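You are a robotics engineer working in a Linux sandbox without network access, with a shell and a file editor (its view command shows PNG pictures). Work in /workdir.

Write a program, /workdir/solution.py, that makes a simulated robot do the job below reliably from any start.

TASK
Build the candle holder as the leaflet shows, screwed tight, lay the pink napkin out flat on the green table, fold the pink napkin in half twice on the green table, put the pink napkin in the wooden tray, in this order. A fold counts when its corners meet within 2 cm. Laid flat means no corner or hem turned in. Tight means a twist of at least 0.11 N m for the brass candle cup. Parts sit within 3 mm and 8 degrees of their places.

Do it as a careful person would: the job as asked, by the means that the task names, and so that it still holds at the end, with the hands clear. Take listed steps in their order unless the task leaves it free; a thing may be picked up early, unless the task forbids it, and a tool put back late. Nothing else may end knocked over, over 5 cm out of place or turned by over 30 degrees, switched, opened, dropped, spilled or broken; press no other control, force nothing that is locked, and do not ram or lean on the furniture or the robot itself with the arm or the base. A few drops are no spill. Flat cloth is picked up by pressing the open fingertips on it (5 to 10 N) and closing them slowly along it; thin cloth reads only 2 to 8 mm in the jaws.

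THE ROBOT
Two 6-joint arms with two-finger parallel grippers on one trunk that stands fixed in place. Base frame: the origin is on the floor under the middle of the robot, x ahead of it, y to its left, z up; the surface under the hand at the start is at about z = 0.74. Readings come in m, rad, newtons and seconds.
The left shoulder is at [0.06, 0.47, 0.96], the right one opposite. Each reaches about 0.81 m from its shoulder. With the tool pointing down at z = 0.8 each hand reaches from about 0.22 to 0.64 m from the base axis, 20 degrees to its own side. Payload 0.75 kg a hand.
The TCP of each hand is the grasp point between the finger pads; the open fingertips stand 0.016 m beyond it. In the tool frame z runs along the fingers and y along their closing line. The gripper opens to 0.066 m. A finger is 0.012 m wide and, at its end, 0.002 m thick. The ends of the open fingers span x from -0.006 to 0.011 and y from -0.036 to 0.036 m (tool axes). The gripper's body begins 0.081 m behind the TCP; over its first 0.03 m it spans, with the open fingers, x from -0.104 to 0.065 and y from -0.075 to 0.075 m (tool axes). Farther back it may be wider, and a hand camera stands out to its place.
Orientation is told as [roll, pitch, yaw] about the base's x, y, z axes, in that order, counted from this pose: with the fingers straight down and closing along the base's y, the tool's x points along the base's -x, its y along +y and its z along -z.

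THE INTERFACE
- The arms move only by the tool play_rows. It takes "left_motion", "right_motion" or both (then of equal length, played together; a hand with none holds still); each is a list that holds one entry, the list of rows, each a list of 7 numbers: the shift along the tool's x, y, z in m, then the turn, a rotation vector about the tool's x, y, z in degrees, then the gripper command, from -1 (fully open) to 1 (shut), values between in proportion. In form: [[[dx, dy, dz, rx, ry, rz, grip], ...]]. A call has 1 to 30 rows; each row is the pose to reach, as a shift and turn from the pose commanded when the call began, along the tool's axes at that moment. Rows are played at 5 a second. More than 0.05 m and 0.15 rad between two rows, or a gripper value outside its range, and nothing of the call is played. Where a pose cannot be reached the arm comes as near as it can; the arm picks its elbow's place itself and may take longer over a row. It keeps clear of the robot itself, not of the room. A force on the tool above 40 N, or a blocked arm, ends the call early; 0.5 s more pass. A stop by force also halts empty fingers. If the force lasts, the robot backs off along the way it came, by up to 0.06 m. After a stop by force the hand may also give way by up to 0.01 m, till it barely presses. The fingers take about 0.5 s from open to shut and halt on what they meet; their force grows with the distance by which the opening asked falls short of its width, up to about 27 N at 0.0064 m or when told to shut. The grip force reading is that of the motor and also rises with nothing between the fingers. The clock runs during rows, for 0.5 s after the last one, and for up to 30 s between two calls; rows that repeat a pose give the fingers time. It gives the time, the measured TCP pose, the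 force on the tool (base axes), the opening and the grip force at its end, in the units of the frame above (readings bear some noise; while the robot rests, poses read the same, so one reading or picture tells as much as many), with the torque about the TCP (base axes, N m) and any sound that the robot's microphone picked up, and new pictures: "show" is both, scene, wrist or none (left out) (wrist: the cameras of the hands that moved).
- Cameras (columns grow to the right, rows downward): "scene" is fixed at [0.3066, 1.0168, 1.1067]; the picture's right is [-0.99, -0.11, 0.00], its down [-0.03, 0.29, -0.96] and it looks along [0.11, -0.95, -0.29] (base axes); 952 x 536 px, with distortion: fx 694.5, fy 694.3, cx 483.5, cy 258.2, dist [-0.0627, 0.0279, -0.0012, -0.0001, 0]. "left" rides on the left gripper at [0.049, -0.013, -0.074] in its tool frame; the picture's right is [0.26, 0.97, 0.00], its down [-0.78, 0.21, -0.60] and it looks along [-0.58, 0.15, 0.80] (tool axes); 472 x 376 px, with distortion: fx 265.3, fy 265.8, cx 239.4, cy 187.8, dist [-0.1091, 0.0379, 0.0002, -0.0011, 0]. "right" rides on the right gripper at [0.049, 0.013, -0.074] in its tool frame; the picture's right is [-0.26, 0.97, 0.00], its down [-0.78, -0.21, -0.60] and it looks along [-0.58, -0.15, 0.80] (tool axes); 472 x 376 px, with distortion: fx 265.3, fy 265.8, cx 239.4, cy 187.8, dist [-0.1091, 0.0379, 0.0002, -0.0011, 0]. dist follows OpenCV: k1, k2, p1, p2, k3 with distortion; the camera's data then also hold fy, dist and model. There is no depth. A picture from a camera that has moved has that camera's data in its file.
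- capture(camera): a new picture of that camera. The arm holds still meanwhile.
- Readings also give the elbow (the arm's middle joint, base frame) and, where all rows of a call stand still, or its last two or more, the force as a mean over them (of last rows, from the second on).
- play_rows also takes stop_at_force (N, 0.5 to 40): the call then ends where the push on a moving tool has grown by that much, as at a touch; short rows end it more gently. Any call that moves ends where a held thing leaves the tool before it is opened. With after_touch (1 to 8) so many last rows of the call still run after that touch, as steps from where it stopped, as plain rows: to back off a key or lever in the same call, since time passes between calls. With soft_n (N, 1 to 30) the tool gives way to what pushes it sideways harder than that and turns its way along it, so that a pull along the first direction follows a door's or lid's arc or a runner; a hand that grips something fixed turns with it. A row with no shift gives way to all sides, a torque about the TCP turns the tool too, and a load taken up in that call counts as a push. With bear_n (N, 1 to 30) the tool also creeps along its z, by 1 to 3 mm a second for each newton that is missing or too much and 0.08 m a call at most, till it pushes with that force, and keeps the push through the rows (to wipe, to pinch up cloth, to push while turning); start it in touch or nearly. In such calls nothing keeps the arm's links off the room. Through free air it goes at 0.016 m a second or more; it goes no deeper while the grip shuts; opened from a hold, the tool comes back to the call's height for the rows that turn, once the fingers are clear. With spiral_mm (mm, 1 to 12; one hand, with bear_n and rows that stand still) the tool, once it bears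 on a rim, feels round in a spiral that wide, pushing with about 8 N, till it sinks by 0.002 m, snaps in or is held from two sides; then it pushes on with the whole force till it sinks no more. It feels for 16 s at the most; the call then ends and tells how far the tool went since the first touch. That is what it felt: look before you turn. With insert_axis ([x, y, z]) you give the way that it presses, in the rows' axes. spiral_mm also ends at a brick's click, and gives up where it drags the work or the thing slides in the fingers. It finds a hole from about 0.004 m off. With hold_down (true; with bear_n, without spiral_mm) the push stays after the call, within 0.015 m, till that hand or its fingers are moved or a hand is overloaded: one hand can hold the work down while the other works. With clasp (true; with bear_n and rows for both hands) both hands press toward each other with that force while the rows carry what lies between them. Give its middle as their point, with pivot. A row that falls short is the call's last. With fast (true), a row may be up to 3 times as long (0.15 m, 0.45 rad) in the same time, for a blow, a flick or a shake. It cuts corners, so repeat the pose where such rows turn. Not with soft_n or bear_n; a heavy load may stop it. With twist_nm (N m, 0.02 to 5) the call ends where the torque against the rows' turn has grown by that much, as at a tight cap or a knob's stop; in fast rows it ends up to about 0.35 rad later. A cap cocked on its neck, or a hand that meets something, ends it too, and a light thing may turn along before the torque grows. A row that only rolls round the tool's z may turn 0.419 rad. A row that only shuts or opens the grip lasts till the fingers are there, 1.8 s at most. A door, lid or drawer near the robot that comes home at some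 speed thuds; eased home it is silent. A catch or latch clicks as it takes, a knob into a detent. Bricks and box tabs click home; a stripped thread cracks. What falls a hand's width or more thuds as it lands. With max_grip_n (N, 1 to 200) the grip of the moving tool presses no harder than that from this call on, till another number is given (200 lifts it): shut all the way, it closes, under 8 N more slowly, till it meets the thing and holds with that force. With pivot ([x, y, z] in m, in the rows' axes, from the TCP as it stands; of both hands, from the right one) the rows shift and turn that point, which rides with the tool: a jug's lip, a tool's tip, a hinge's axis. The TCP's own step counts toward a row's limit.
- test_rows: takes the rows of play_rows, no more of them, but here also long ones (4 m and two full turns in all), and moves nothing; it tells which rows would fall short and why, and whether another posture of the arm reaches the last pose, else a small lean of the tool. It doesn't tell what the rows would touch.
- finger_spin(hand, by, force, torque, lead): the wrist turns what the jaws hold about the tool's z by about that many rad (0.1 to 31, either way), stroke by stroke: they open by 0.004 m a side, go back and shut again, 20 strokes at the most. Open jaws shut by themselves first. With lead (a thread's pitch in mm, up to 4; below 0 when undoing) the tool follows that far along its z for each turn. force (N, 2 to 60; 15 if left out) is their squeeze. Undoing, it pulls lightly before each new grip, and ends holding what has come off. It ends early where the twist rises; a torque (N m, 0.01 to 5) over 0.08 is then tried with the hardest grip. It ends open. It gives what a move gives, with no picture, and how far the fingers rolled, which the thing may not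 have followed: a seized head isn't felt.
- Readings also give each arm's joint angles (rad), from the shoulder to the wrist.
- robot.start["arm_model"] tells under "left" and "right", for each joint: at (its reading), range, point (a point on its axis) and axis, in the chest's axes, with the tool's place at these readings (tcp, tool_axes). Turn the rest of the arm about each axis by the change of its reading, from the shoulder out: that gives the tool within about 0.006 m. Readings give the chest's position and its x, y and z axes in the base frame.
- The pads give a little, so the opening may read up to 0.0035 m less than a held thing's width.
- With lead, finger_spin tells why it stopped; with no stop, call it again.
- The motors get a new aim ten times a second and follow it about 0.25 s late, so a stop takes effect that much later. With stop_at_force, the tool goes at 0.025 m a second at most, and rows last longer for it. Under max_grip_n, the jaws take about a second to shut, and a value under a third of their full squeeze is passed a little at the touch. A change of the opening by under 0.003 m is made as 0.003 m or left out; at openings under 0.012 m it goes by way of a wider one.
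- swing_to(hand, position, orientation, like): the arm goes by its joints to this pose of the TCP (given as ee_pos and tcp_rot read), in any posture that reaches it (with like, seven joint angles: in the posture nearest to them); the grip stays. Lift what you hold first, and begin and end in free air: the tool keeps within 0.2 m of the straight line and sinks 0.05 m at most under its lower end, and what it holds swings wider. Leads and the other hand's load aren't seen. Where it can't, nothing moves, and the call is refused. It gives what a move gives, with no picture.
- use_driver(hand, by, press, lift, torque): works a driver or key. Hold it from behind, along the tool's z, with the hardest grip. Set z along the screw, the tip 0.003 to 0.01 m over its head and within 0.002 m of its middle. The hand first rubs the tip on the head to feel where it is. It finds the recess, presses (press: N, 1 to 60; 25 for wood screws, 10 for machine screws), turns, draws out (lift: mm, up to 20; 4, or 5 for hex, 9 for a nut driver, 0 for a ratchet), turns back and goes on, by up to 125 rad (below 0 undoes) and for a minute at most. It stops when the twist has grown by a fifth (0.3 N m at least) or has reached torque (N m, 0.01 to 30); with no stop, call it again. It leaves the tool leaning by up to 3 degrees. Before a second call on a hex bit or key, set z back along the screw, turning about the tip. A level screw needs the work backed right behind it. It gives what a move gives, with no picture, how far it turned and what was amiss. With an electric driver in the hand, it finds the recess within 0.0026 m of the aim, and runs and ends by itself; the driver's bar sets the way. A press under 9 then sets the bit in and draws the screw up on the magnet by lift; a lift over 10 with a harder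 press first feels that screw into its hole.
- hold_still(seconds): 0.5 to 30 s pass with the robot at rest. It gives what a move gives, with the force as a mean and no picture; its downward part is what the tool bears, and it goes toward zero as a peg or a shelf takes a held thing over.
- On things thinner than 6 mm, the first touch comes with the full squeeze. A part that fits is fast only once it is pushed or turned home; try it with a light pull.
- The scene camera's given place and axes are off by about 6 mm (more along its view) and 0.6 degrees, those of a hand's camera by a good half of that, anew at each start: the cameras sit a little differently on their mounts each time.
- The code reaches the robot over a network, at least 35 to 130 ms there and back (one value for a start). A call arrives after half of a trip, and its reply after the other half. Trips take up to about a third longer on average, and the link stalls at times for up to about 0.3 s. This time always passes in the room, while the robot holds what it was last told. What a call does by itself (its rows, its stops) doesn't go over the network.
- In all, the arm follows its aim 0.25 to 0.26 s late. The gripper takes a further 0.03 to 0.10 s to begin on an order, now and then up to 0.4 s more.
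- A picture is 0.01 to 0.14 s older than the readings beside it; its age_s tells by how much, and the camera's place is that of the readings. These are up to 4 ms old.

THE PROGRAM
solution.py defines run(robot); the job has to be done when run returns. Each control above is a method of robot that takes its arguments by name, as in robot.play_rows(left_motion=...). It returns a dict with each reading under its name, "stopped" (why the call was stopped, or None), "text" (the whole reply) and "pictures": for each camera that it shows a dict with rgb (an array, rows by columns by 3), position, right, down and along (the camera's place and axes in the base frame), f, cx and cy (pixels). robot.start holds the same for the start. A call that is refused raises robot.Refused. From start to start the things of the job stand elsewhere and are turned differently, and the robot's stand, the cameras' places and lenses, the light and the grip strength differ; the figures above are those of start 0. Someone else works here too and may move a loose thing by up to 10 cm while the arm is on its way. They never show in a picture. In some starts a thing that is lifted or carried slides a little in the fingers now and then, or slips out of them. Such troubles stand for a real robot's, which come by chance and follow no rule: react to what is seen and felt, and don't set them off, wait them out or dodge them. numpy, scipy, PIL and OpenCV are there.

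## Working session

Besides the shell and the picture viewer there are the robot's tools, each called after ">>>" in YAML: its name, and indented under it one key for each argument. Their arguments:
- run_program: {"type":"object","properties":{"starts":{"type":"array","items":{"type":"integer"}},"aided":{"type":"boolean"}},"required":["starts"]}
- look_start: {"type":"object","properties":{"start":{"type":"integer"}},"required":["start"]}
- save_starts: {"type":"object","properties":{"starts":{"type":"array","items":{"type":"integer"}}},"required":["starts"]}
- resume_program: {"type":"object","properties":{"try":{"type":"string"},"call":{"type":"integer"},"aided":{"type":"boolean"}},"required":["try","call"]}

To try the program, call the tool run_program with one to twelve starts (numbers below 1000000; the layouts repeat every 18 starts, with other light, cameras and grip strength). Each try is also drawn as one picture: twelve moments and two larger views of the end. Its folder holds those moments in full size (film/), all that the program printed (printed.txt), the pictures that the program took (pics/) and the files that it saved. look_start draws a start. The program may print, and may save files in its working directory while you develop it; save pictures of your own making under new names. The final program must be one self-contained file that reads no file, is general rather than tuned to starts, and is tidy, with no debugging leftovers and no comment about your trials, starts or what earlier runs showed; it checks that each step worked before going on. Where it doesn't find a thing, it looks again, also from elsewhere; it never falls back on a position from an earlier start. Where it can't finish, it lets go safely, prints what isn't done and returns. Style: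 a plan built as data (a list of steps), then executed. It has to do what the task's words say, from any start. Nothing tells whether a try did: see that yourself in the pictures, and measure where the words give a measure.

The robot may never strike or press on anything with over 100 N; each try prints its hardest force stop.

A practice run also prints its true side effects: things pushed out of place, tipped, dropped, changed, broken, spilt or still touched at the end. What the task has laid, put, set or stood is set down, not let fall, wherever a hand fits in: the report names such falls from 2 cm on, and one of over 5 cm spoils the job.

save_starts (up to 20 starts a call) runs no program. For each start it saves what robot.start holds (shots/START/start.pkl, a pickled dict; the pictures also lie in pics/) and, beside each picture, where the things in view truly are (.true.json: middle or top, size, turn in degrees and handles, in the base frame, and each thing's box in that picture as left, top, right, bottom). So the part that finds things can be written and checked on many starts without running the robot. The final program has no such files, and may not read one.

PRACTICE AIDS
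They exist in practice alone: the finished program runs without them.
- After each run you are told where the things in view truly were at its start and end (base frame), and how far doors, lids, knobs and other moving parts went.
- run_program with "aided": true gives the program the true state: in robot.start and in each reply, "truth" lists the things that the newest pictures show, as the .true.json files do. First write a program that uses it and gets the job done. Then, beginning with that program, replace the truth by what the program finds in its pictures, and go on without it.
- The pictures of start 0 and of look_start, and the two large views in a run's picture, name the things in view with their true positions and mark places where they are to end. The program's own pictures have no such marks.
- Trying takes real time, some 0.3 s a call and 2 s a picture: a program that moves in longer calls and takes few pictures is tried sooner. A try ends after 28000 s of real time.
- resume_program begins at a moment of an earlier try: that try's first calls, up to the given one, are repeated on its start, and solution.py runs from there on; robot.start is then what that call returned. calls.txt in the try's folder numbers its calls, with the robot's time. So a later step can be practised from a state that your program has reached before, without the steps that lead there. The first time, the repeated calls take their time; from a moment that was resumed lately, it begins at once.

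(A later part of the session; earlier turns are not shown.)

```bash
cd /workdir && cat src/65_napkin.py
```

```text
# --------------------------------------------------------------------------------------------
# Laying out, folding and putting away the napkin
# --------------------------------------------------------------------------------------------

NEAR, FAR = -1, 1       # the hem by which the napkin is swept out
HEM_SPAN = 0.204        # of the hands as they hold a hem taut
HEM_DROP = 0.3          # how far the napkin then hangs down, about
RUN_UP = {NEAR: 0.235, FAR: 0.21}       # how far behind the middle of its site it hangs
FARTHEST = 0.718        # that the hands can hold it from the robot
FOLD_DROP = 0.142       # and how far it hangs from a crease
CREASE_SPAN = 0.286     # of the hands as they pinch the first crease
SHORT_SPAN = 0.132      # and the second
TRAIL = 0.11            # the folded napkin follows a hand like a rod of this length
TAUT = 0.012            # they draw a crease out by this much
EMPTY = 0.0008          # shut fingers read less than this if they hold no cloth
DOUBLED = 0.0026        # more than this on a ridge of two layers
BUNCH = 0.007           # and more than this if a crease stands crosswise between them


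def drawn_back(arm, pose, height, way):
    """A pose raised, and moved toward the arm's shoulder but not over the stand."""
    pos = pose[0] + np.r_[-way * toward(arm.bearing(pose[0])), height]
    return np.maximum(pos, [min(pose[0][0], 0.26), -np.inf, -np.inf]), pose[1]


def square(centre, angle):
    """The corners of the napkin lying flat, in the order of Napkin.quad."""
    return centre + SIDE / 2 * np.array([(-1, 1), (-1, -1), (1, -1), (1, 1)]) @ turn(UP * angle)[:2, :2].T


class Folder:
    """Both hands' work on the napkin."""

    def __init__(self, body, room, views):
        self.body, self.room = body, room
        self.napkin = Napkin(views, room.map.outline(grown(room.map.anywhere(is_pink) & ~room.map.anywhere(is_table), 2)).mean(0), 0.18)
        self.swept = [FAR, FAR]         # the sides to which it has been swept out; a new sweep is best made to the other
        self.closed = None      # the heading from its middle to its closed corner, once it is folded twice
        self.site = None        # the centre and heading of the square where it is laid out

    @property
    def leeway(self):
        """How much more is put down to the cameras' errors, the more often the napkin has been swept out."""
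        return np.clip(0.0007 * (len(self.swept) - 5), 0, 0.007)

    # Seeing

    def look(self, centre=None):
        """See the napkin anew from both sides, and from more places until it shows whole."""
        body, centre, views, napkin = self.body, self.napkin.centre if centre is None else centre, [], None
        for back, yaw, lean, aside in ((0.04, 1.8, 0.3, 0), (0.16, 1.2, -0.15, 0), (0.04, 1.8, 0.3, -0.2), (0.04, 1.8, 0.3, 0.2)):
            x, y = np.clip(centre + [0, aside], (0.39, -0.12), (0.5, 0.12))
            body.travel({arm: (at((x - back, y + 0.24 * arm.side), 0.31), attitude(-yaw * arm.side, lean)) for arm in body.arms}, grip=-1)
            views += [body.view(arm) for arm in body.arms]
            try:
                napkin = Napkin(views, centre)
            except Again:
                centre = np.array([x, y])
                continue
            centre = napkin.centre
            if napkin.whole:
                break
        if not napkin:
            raise Failed("the napkin is not to be seen")
        self.napkin = napkin
        dev_look(self)
        return napkin

    def look_at_tray(self):
        """Views of the tray from two sides."""
        arm, centre, views = self.body.right, self.room.tray[0] if self.room.tray else np.array([0.48, -0.33]), []
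        for yaw in (0.9, -0.6):
            self.body.travel({arm: arm.reaching(at(centre - 0.08 * toward(yaw), 0.26), attitude(yaw, -0.2))}, grip=-1)
            views.append(self.body.view(arm))
        return views, centre

    def find_tray(self):
        tray = find_tray(*self.look_at_tray())
        say("W tray", tray, self.room.tray, self.body.robot.truth.get("wooden tray", {}).get("centre"))
        self.room.tray = tray or self.room.tray
        if not self.room.tray:
            raise Again("the tray is not to be seen")

    # Planning

    def plan(self, stations, stiffness=0.3):
        """The cost and the poses for these stations, clear of all that stands on the table."""
        boxes = [Box(box.middle, box.axes, box.half + 0.008) for box in self.room.boxes()]
        return plan_hands(stations, [TABLE] + boxes, stiffness)

    def sites(self, half, run_up, easiest, work):
        """Centres and headings where a rectangle has room and the hands can do their work, the best first.

        The run-up lies beyond its side along the heading. The search starts from the sites that suit the
        arms best, each as x, y and heading. For a site, work gives the lists of stations that must be in reach.
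        """
        ranked = []
        for (x, y, angle), dx, dy, swing in itertools.product(easiest, range(-2, 8), range(-5, 9), range(-2, 3)):
            site = np.array([x + 0.0125 * dx, y + 0.016 * dy]), angle + 0.1 * swing
            room, edge = self.room.clearance(*site, half)
            if room > 0.004 and edge > 0.015:
                beyond = self.room.clearance(site[0] + toward(site[1]) * half[0], site[1], (run_up, half[1] - 0.02))[0]
                tight = max(0.035 - room, 0) + max(0.03 - edge, 0) + 0.3 * max(0.01 - beyond, 0)
                ranked.append((tight + 0.007 * norm([dx, dy, swing]), site))
        for _, site in sorted(ranked, key=lambda entry: entry[0])[:250]:
            if all(self.plan(job[::-1])[1] for job in work(site)):
                yield site

    def hem_stations(self, site, hem, span):
        """For the hands that hold a hem: to let the napkin hang, trail it over the site and spread the hem."""
        centre, angle = site
        back = -min(RUN_UP[hem], FARTHEST - centre[0])
        steps = [(back, HEM_DROP + 0.02, 0, 0.6), (back, HEM_DROP, 0, 0.6), (back + 0.03, HEM_DROP - 0.035, 0, 0.6),
                 (back + 0.1, HEM_DROP - 0.075, 0, 0.6), (0.01, 0.12, 0, 0.3), (0.12, 0.02, 0, 0),
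                 (0.123, 0.001, -0.026, 0), (0.157, 0.001, HEM_GAP + 0.041, 0)]
        return [in_line(self.body.arms, centre + toward(angle) * hem * way, across(toward(angle)), max(span + wider, 0.175),
                        height, angle + math.pi / 2, 0, slack) for way, height, wider, slack in steps]

    def corner_stations(self, corners, diagonal):
        """For shut fingers just inside the ends of one diagonal, of corners in the order of Napkin.quad."""
        left, right = corners[[0, 2] if diagonal else [3, 1]]
        return in_line(self.body.arms, (left + right) / 2, unit(left - right), norm(left - right) - 0.03, 0.001, math.pi / 2, 0, 0.6)

    def crease_stations(self, site, span, steps):
        """For the hands that hold a crease across a site's heading."""
        centre, angle = site
        arms = self.body.arms if span > 0.05 else [self.body.left]
        return [in_line(arms, centre + toward(angle) * way, across(toward(angle)), span * (span > 0.05), height, angle, tilt, slack)
                for way, height, tilt, slack in steps]

    def lifting(self, site, span):
        """Stations to take a crease and lift it."""
        return (self.crease_stations(site, span, [(0, 0.001, 0, 0)])
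                + self.crease_stations(site, span + TAUT, [(0, FOLD_DROP + 0.03, 0, 0.9)]))

    def laying(self, site, span, tilt):
        """Stations to trail the hanging halves over a site and lay their crease along its side.

        The less the layers bend at the tilted fingers, the less they shift against each other.
        """
        stations = self.crease_stations(site, span + TAUT, [(0.13, FOLD_DROP + 0.028, 0, 0.9), (0.125, FOLD_DROP + 0.01, tilt / 2, 0.9),
                                                            (0.035, FOLD_DROP - 0.035, tilt, 0.9), (-0.055, 0.04 * tilt, tilt, tilt - 0.2)])
        stations[-1][self.body.left].slack = 0.15
        return stations

    # Moving

    def onto_line(self, arm, pose):
        """The pose just below an arm's hand, shifted so that the nearest white line runs midway between its fingers."""
        way = unit(pose[1][:2, 1])
        offset = line_offset(self.body.view(arm), (pose[0] + TIP * pose[1][:, 2])[:2], way)
        say("W line", arm.name, (offset * way).round(4))
        return pose[0] + np.r_[offset * way, 0], pose[1]

    def come_down(self, poses, gap, press, astride=()):
        """Bring the fingertips down on the cloth from above, and press. The hands named go astride a white line."""
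        body = self.body
        body.travel({arm: drawn_back(arm, poses[arm], 0.16, 0.07) if arm in poses else park_pose(arm) for arm in body.arms},
                    grip=grip_for(gap), max_grip_n=200)
        body.move({arm: [drawn_back(arm, pose, 0.14, 0.02), raised(pose, 0.025)] for arm, pose in poses.items()})
        poses.update({arm: self.onto_line(arm, poses[arm]) for arm in astride})
        goals, astray = dict(poses), list(poses)
        for _ in range(4 if astride else 1):
            for arm in astray if _ else ():
                poses[arm] = poses[arm][0] + (goals[arm][0] - arm.pos) * [0.8, 0.8, 0], poses[arm][1]
            body.move({arm: [raised(poses[arm], 0.008)] for arm in astray}, speed=0.05)
            if body.follow({arm: [raised(poses[arm], 0.003)] + [poses[arm]] * 3 for arm in astray}, press=[0, 0, press / 2, press]):
                self.rise(poses)
                raise Again("a hand has come down on something")
            astray = [arm for arm in astray if abs((goals[arm][0] - arm.pos) @ arm.rot[:, 1]) > 0.0018]
            if astride: say("W e", [(1000 * (arm.pos - goals[arm][0]) @ arm.rot).round(1) for arm in poses])
            if not astray:
                break

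    def rise(self, arms):
        """Lift the hands off the cloth and apart."""
        self.body.move({arm: [raised(arm.pose, 0.05)] for arm in arms}, speed=0.1)
        self.body.move({arm: [drawn_back(arm, arm.pose, 0.09, 0.02), drawn_back(arm, arm.pose, 0.11, 0.07)] for arm in arms})

    def gather(self, poses, wide, narrow, press, squeeze):
        """Close the pressing fingers slowly. Where the robot stops because the cloth slips, press anew and go on."""
        for _ in range(4):
            widths = np.linspace(wide, narrow, math.ceil((wide - narrow) / 0.0041) + 1)[1:]
            stopped = self.body.still(poses, [grip_for(width) for width in widths], max_grip_n=squeeze)
            wide = max(arm.width for arm in poses)
            if not stopped or wide < narrow + 0.003:
                return
            say("W regather", wide)
            self.body.follow({arm: [pose] * 2 for arm, pose in poses.items()}, grip=grip_for(wide), press=[press / 2, press])

    def pinch(self, poses, gap, press, deep=False, astride=()):
        """Pinch up the cloth under the fingertips, and make sure that each hand has it.

        For a deep pinch the fingers stop pressing before they shut, so that they also get the layer beneath.
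        They squeeze hard only on what is thin, since a bunch would tangle.
        """
        body = self.body
        self.come_down(poses, gap, press, astride)
        f = [round(arm.force[2]) for arm in poses]
        self.gather(poses, gap, 0.014, press, 12 if deep else 200)
        w0 = [arm.width for arm in poses]
        if not deep:
            body.still(poses, [1, 1, 1], max_grip_n=10)
        body.follow({arm: [pose, pose, raised(pose, 0.002), raised(pose, 0.004)] for arm, pose in poses.items()}, press=[press / 2, press / 4, 0, 0])
        if deep:
            body.still(poses, [1, 1, 1], max_grip_n=4)
        w1 = [arm.width for arm in poses]
        body.still(poses, [1, 1], max_grip_n=200 if max(arm.width for arm in poses) < BUNCH else 10)
        say("W pinch", f, w0, w1, [arm.width for arm in poses])
        if min(arm.width for arm in poses) < EMPTY:
            self.unpinch(poses, gap)
            raise Again("the fingers have not got the napkin")

    def unpinch(self, poses, gap):
        """Open the fingers on the table, so that they spread again what they have gathered."""
        self.body.follow({arm: [pose] * 2 for arm, pose in poses.items()}, press=[2, 4])
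        self.body.still(poses, [grip_for(width) for width in np.linspace(0.014, gap + 0.004, 8)], max_grip_n=200)
        self.rise(poses)

    def carry(self, path, speed, rest=0):
        """Carry the cloth through a list of {arm: pose}. Tells whether each hand still has it."""
        if self.body.move(legs(path), speed=speed, rest=rest):
            self.body.move(legs(path[-1:]), speed=speed)
        say("W carried", [arm.width for arm in path[0]], dev_corners(self.body))
        return min(arm.width for arm in path[0]) > EMPTY

    def release(self, arms, shift):
        self.body.still(arms, [grip_for(0.015), grip_for(0.025)], max_grip_n=200)
        self.body.move({arm: [(arm.pos + np.r_[shift, 0.004], arm.rot)] for arm in arms}, speed=0.06)
        self.rise(arms)

    def drag(self, start, end, gap=0, press=2.5, speed=0.06):
        """Press the fingers on the cloth and slide it over the table."""
        self.come_down(start, gap, press)
        say("W down", [(1000 * (arm.pos - pose[0])).round() for arm, pose in start.items()], [arm.force.round() for arm in start])
        for _ in range(3):
            self.body.move(legs([end]), speed=speed, press=press)
            say("W slid", [(1000 * (arm.pos - pose[0])).round() for arm, pose in end.items()], [arm.force.round() for arm in start])
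            if max(norm((pose[0] - arm.pos)[:2]) for arm, pose in end.items()) < 0.004:
                break
        self.rise(end)

    def tug(self, places, shift):
        """Slide the napkin with one hand, by the first of these places where a hand can do that."""
        for xy in places:
            poses = min((self.plan([{arm: Station(at(xy + share * shift, 0.001), math.pi / 2, 0, 0.6)} for share in (0, 1)])
                         for arm in self.body.arms), key=lambda plan: plan[0])[1]
            if poses:
                say("W tug", xy, shift)
                return self.drag(*poses)
        raise Failed("the napkin is out of reach")

    # Steps

    def uncover(self):
        """Pull the napkin off any part that lies under it."""
        for part in PARTS:
            xy = self.room.places[part]
            for _ in range(3):
                cloth = self.napkin.map.xy[self.napkin.map.anywhere(is_pink) & grown(self.napkin.mask, -5)]
                far = np.linalg.norm(cloth - xy, axis=1)
                if far.min() > part.radius + 0.003:
                    break
                way = unit(self.napkin.centre - xy)
                order = np.argsort(np.linalg.norm(cloth - xy - way * (part.radius + 0.03), axis=1))
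                self.tug(cloth[order[:3000:300]], 0.06 * way)
                self.look()
< truncated lines 268-297 >
... arm, xy, own in zip(arms, places, askew)}]
            if any(self.room.floor_at(xy, level + own) != 0 for xy, own in zip(places, askew)) or not self.plan(stations)[1]:
                continue
            span = np.clip(min((last - first) * napkin.map.step + 0.013, SIDE) - margins.sum() - HEM_GAP, 0.175, HEM_SPAN)
            start, end = middle - 0.015 * hem * toward(angle + turned), (middle + centre - 0.21 * way * toward(angle)) / 2
            for share, slack in ((0, 0.45), (0.5, 0.6), (1, 0.6)):
                wide = span + (1 - share) * min(norm(chord) + 0.02 - span, 0)
                stations.append(in_line(arms, start + share * (end - start), toward(level + (1 - share) * turned), wide, 0.07 + 0.2 * share, 0, 0, slack))
                for arm, own in zip(arms, askew):
                    stations[-1][arm].closing = level + (1 - share) * (own + turned) / 2
            poses = self.plan(stations + self.hem_stations(self.site, way, span))[1]
            if poses:
                say("W sweep", hem, last - first, swing, round(turned, 2), round(-cost, 2), (1000 * margins).round().astype(int).tolist(), *places, "over" * over)
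                for arm, own in zip(arms, askew):      # a leaning hand holds the pinched ridge up or down
                    ridge = poses[0][arm][1].T @ np.r_[across(hem * toward(level + own)), 0]
                    for held in poses[-7:-4]:
                        held[arm] = raised(held[arm], -0.032 * (held[arm][1] @ ridge)[2])
                return way, poses
        return None

    def stretch(self, hem, first, last):
        """Draw the ends of a hem apart and more nearly abreast, so that both hands can take it."""
        left, right = self.napkin.spots(first, last, hem)[1]
        middle, line = (left + right) / 2, unit(left - right)
        for share in (0.5, 0):
            turned = heading(line) + share * wrap(self.site[1] + math.pi / 2 - heading(line))
            ends = [(middle, line, norm(left - right)), (middle - 0.025 * hem * across(line), toward(turned), 0.225)]
            if poses := self.plan([in_line(self.body.arms, *end, 0.001, math.pi / 2, 0, 0.6) for end in ends])[1]:
                say("W stretch", left, right, share)
                return self.drag(*poses)

    def stroke(self, xy, way):
        """Hold the napkin down with one finger, and stroke it out this way past a place with the other."""
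        for swing in (0, -0.3, 0.3):
            line = toward(heading(way) + swing)
            poses = min((self.plan([{arm: Station(at(xy - inset * line, 0.001), heading(line))} for inset in (0.044, 0.013)], 20)
                         for arm in self.body.arms), key=lambda plan: plan[0])[1]
            if poses:
                say("W stroke", xy, way, swing)
                start, end = poses
                self.come_down(start, 0.004, 2.5)
                self.body.follow({arm: [between(start[arm], end[arm], k / 8) for k in range(1, 9)] for arm in start},
                                 grip=[grip_for(width) for width in np.linspace(0.012, OPENING, 8)], press=2.5)
                return self.rise(start)

    def sweep(self, hem, poses):
        """Lift the napkin by a hem, trail it over the table, and spread that hem as the fingers open."""
        body, (down, spread) = self.body, poses[-2:]
        self.pinch(poses[0], HEM_GAP, 7)
        self.swept.append(hem)
        self.carry([{arm: raised(pose, 0.025) for arm, pose in poses[0].items()}] + poses[1:-6], 0.15, rest=3)
        self.carry(poses[-6:-2], 0.14)
        self.carry([down], 0.05)
        body.follow({arm: [pose] * 2 for arm, pose in down.items()}, press=[1, 2])
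        body.follow({arm: [between(down[arm], spread[arm], k / 8) for k in range(1, 9)] for arm in body.arms},
                    grip=[grip_for(width) for width in np.minimum(0.014 + 0.0072 * np.arange(8), 0.05)], press=2, max_grip_n=200)
        self.rise(body.arms)

    def square_up(self):
        """Draw the ends of the slacker diagonal out to where they belong."""
        quad, (centre, angle) = self.napkin.quad, self.site
        spokes = quad - quad.mean(0)
        own = heading([dot(spokes, square(0, 0)).sum(), dot(spokes, square(0, math.pi / 2)).sum()])
        diagonal = int(self.napkin.diagonals.argmin() == 0)
        for share in (0.2, 0.6, 1.0):
            site = quad.mean(0) + share * (centre - quad.mean(0)), own + share * (angle - own)
            poses = self.plan([self.corner_stations(corners, diagonal) for corners in (quad, square(*site))])[1]
            if poses and (min(self.room.clearance(*site, (SIDE / 2, SIDE / 2))) > 0.008 or share == 1):
                say("W square", diagonal, share, site)
                return self.drag(*poses)

    def fetch(self):
        """Pinch the napkin with one hand, wherever that can be done, and trail it onto its site."""
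        napkin, centre = self.napkin, self.site[0]
        places = napkin.map.xy[::12, ::12][grown(napkin.mask, -20)[::12, ::12]]
        way = unit(centre - napkin.centre)
        for xy, closing in itertools.product(places[np.argsort(-places @ way)], np.arange(4) * math.pi / 4):
            floor = self.room.floor_at(xy, closing)
            if floor is None:
                continue
            path = [(xy, floor + 0.001, 0), ((xy + centre) / 2, 0.2, 0.9), (centre + 0.04 * way, 0.16, 0.9), (centre + 0.08 * way, 0.015, 0.6)]
            poses = min((self.plan([{arm: Station(at(place, height), closing, 0, slack)} for place, height, slack in path])
                         for arm in self.body.arms), key=lambda plan: plan[0])[1]
            if poses:
                say("W fetch", xy, closing, floor)
                self.pinch(poses[0], HEM_GAP, 8)
                self.carry([{arm: raised(pose, 0.05) for arm, pose in poses[0].items()}] + poses[1:], 0.12)
                return self.release(poses[0], (0, 0))
        raise Failed("the napkin is out of reach")

    def sweep_out(self, side=None):
        """Sweep the napkin out by its likeliest hem; or, given a side, over by the hem that lies there."""
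        hems = [hem for hem in self.hems() if side in (None, hem[1])]
        sweep = self.plan_sweep([hem for hem in hems if hem[0] < hems[0][0] + 0.7], bool(side))
        if hems and not sweep and self.napkin.area < 0.72 * SIDE ** 2:
            self.stretch(*hems[0][1:])
            self.look()
            hems = self.hems()
        sweep = sweep or self.plan_sweep(hems, bool(side))
        if not sweep:
            return self.fetch()
        self.sweep(*sweep)
        if side:
            self.swept.append(sweep[0])

    def smooth(self):
        """Draw the open napkin square and stroke out its worst corner, till it is flat."""
        squarings, strokes = 3, 1
        while self.napkin.is_open() and not self.napkin.is_flat(self.leeway):
            if squarings and self.napkin.missing.max() < 0.0165:
                squarings -= 1
                self.square_up()
            elif strokes:
                squarings, strokes = min(squarings + 1, 2), 0
                self.stroke(*self.napkin.worst_corner())
            else:
                break
            self.look()

    def lay_flat(self):
        """Sweep the napkin out by one hem after another. A corner that stays tucked under is brought on top."""
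        self.look()
        tucks = 0
        while len(self.swept) < 40:
            if tucks < 2:
                self.sweep_out()
            else:
                tucks = 0
                self.sweep_out(FAR if self.napkin.worst_corner()[1] @ toward(self.site[1]) > 0 else NEAR)
            self.look()
            self.smooth()
            if self.napkin.is_flat(self.leeway):
                return
            tucks = (tucks + 1) * self.napkin.is_open()
        raise Failed("the napkin does not come to lie flat")

    def plan_fold(self, start, span, sites, tilt):
        """Poses to pinch a crease across the heading of start, lift it so that the halves hang together, and lay them down.

        They go onto that site where the hands change their lean least; it is returned too.
        """
        plans = []
        for site in itertools.islice(sites, 25):
            midway = (start[0] + site[0] + 0.13 * toward(site[1])) / 2, start[1] + wrap(site[1] - start[1]) / 2
            cost, poses = self.plan(self.lifting(start, span) + self.lifting(midway, span)[1:] + self.laying(site, span, tilt), 60)
            if poses:
                plans.append((cost + 0.005 * len(plans), poses, site))
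        if not plans:
            raise Undone("the napkin lies out of reach for folding")
        _, poses, site = min(plans, key=lambda plan: plan[0])
        say("W fold", start, site, round(span, 3), [[round(math.asin(p[arm][1][2, 0] / math.hypot(p[arm][1][2, 0], p[arm][1][2, 2])), 1) for p in poses] for arm in poses[0]], [round(math.asin(abs(p[1][2, 1])), 2) for p in poses[-1].values()])
        return poses, site

    def fold(self, poses, site, layers):
        """Make a planned fold of one layer or two."""
        arms = list(poses[0])
        self.pinch(poses[0], HEM_GAP, 7, deep=True, astride=arms)
        if max(arm.width for arm in arms) > BUNCH or (layers == 2 and arms[0].width < DOUBLED and len(arms) == 2):
            self.unpinch(poses[0], HEM_GAP)
            raise Again("the fingers have not got the crease")
        self.swept += [NEAR, NEAR]
        self.carry(poses[1:-2], 0.12, rest=3)
        self.carry(poses[-2:], 0.1)
        self.release(arms, -0.025 * toward(site[1]))

    def fold_once(self):
        """Fold the far half onto the near one, and lay them aslant, so that both hands reach the next crease."""
        def work(site):
            return ([self.lifting((site[0] + [0.004, stray], site[1] - math.pi / 2), SHORT_SPAN) for stray in (-0.014, 0.014)]
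                    + [self.laying(site, CREASE_SPAN, 0.55)])

        if not self.napkin.is_flat(self.leeway + 0.004):
            raise Undone("the napkin does not lie flat")
        near_left, near_right, far_right, far_left = quad = self.napkin.quad
        line = unit(near_left + far_left - near_right - far_right)
        middle = np.mean(self.napkin.chord(quad.mean(0), line), 0)
        sites = self.sites((SIDE / 4, SIDE / 2), 0.05, [(0.455, 0.075, 0.28)], work)
        poses, site = self.plan_fold((middle, heading(line) - math.pi / 2), CREASE_SPAN, sites, 0.55)
        self.fold(poses, site, 1)
        if not self.look(site[0]).is_folded(SIDE / 2, SIDE):
            raise Undone("the halves of the napkin do not meet")

    def fold_again(self):
        """Fold both layers in half, and lay them with their closed corner in reach of the right hand."""
        v = dev_variant(self.body)
        span, tilt, inset = [(SHORT_SPAN, 0.85, 0.023 + SHORT_SPAN / 2), (0, 1.1, 0.08), (0, 1.1, 0.1)][v]

        def work(site):
            lead = site[1] - 0.75 * math.pi
            return [[{self.body.right: Station(at(site[0] + 0.085 * toward(lead) + 0.008, 0.001), lead + math.pi / 2)}],
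                    self.laying(site, span, tilt)][bool(v):]

        napkin = self.napkin
        if not napkin.is_folded(SIDE / 2, SIDE) or napkin.sizes[0] > napkin.sizes[1]:
            raise Undone("the napkin does not lie folded in half")
        middle = napkin.chord(napkin.centre, toward(napkin.angle))[1] - inset * toward(napkin.angle)
        sites = self.sites((SIDE / 4, SIDE / 4), 0.05, [(0.42, 0.03, -1.95) if v else (0.45, 0.02, -0.8)], work)
        poses, site = self.plan_fold((middle, napkin.angle - math.pi / 2), span, sites, tilt)
        self.fold(poses, site, 2)
        self.closed = site[1] - 0.75 * math.pi
        napkin = self.look(site[0])
        say("W stagger", (1000 * napkin.stagger(self.closed + math.pi)).round())
        if not napkin.is_folded(SIDE / 2, SIDE / 2) or norm(napkin.stagger(self.closed + math.pi)) > 0.016 + self.leeway / 2:
            raise Undone("the corners of the napkin do not meet")
        if v: raise Undone("more samples")

    def plan_carry(self):
        """Poses to draw the folded napkin by its closed corner along a curve and over the rim, till it lies amid the tray."""
        arm, napkin, (centre, angle) = self.body.right, self.napkin, self.room.tray
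        lead = self.closed + wrap(4 * (napkin.angle + math.pi / 4 - self.closed)) / 4
        start = napkin.rim[(napkin.rim @ toward(lead)).argmax()] - 0.028 * toward(lead)
        share, plans = np.linspace(0, 1, 41), []
        for way in np.arange(-2.8, 0.3, 0.2):
            trailing = way
            for _ in range(3):
                end = centre + 0.087 * toward(trailing)
                knots = [start, start + 0.08 * toward(lead), end - 0.2 * toward(way), end]
                curve = sum(math.comb(3, k) * np.outer(share ** k * (1 - share) ** (3 - k), knot) for k, knot in enumerate(knots))
                trailing = lead
                for step in np.diff(curve, axis=0):
                    trailing += step @ across(toward(trailing)) / TRAIL
            askew = abs(wrap(4 * (trailing - angle) + math.pi)) / 4
            headings = np.unwrap([heading(step) for step in np.gradient(curve, axis=0)])
            gone = np.r_[0, np.cumsum(np.linalg.norm(np.diff(curve, axis=0), axis=1))]
            heights = np.minimum(np.minimum(0.001 + 0.8 * gone, 0.08), 0.016 + 0.6 * (gone[-1] - gone))
            path = list(zip(curve, heights, headings))[::4] + [(end, TRAY_FLOOR + 0.002, headings[-1])]
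            for swing in (0, -0.4, 0.4, -0.8, 0.8) if askew < 0.33 else ():
                cost, poses = self.plan([{arm: Station(at(xy, height), turned + swing + math.pi / 2, 0, 0.45 * (height > 0.02))}
                                         for xy, height, turned in path], 3)
                if poses:
                    plans.append((cost + np.abs(np.diff(headings)).sum() + 2 * abs(swing) + 15 * askew ** 2, poses, way, trailing, askew, swing))
        if not plans:
            raise Undone("the folded napkin is out of reach")
        say("W carry kind", round(lead, 2), [np.round([p[0], *p[2:]], 2).tolist() for p in sorted(plans, key=lambda p: p[0])[:2]])
        return min(plans, key=lambda plan: plan[0])[1]

    def put_in_tray(self):
        arm = self.body.right
        if not self.napkin.is_folded(SIDE / 2, SIDE / 2):
            raise Undone("the napkin does not lie folded")
        poses = self.plan_carry()
        self.pinch(poses[0], 0.045, 9)
        self.carry(poses[1:3], 0.1)
        self.carry(poses[3:5], 0.1)
        self.carry(poses[5:-1], 0.1)
        self.body.follow({arm: [poses[-1][arm]] * 2}, press=[1, 2])
        self.body.still([arm], [grip_for(width) for width in np.linspace(0.014, 0.044, 6)], max_grip_n=200)
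        self.rise([arm])
        views, centre = self.look_at_tray()
        self.napkin = Napkin(views, centre)
        tray = find_tray(views, centre, (is_wood, is_cloth))
        say("W in tray", tray, self.room.tray, self.room.within_tray(self.napkin.rim))
        dev_look(self)
```

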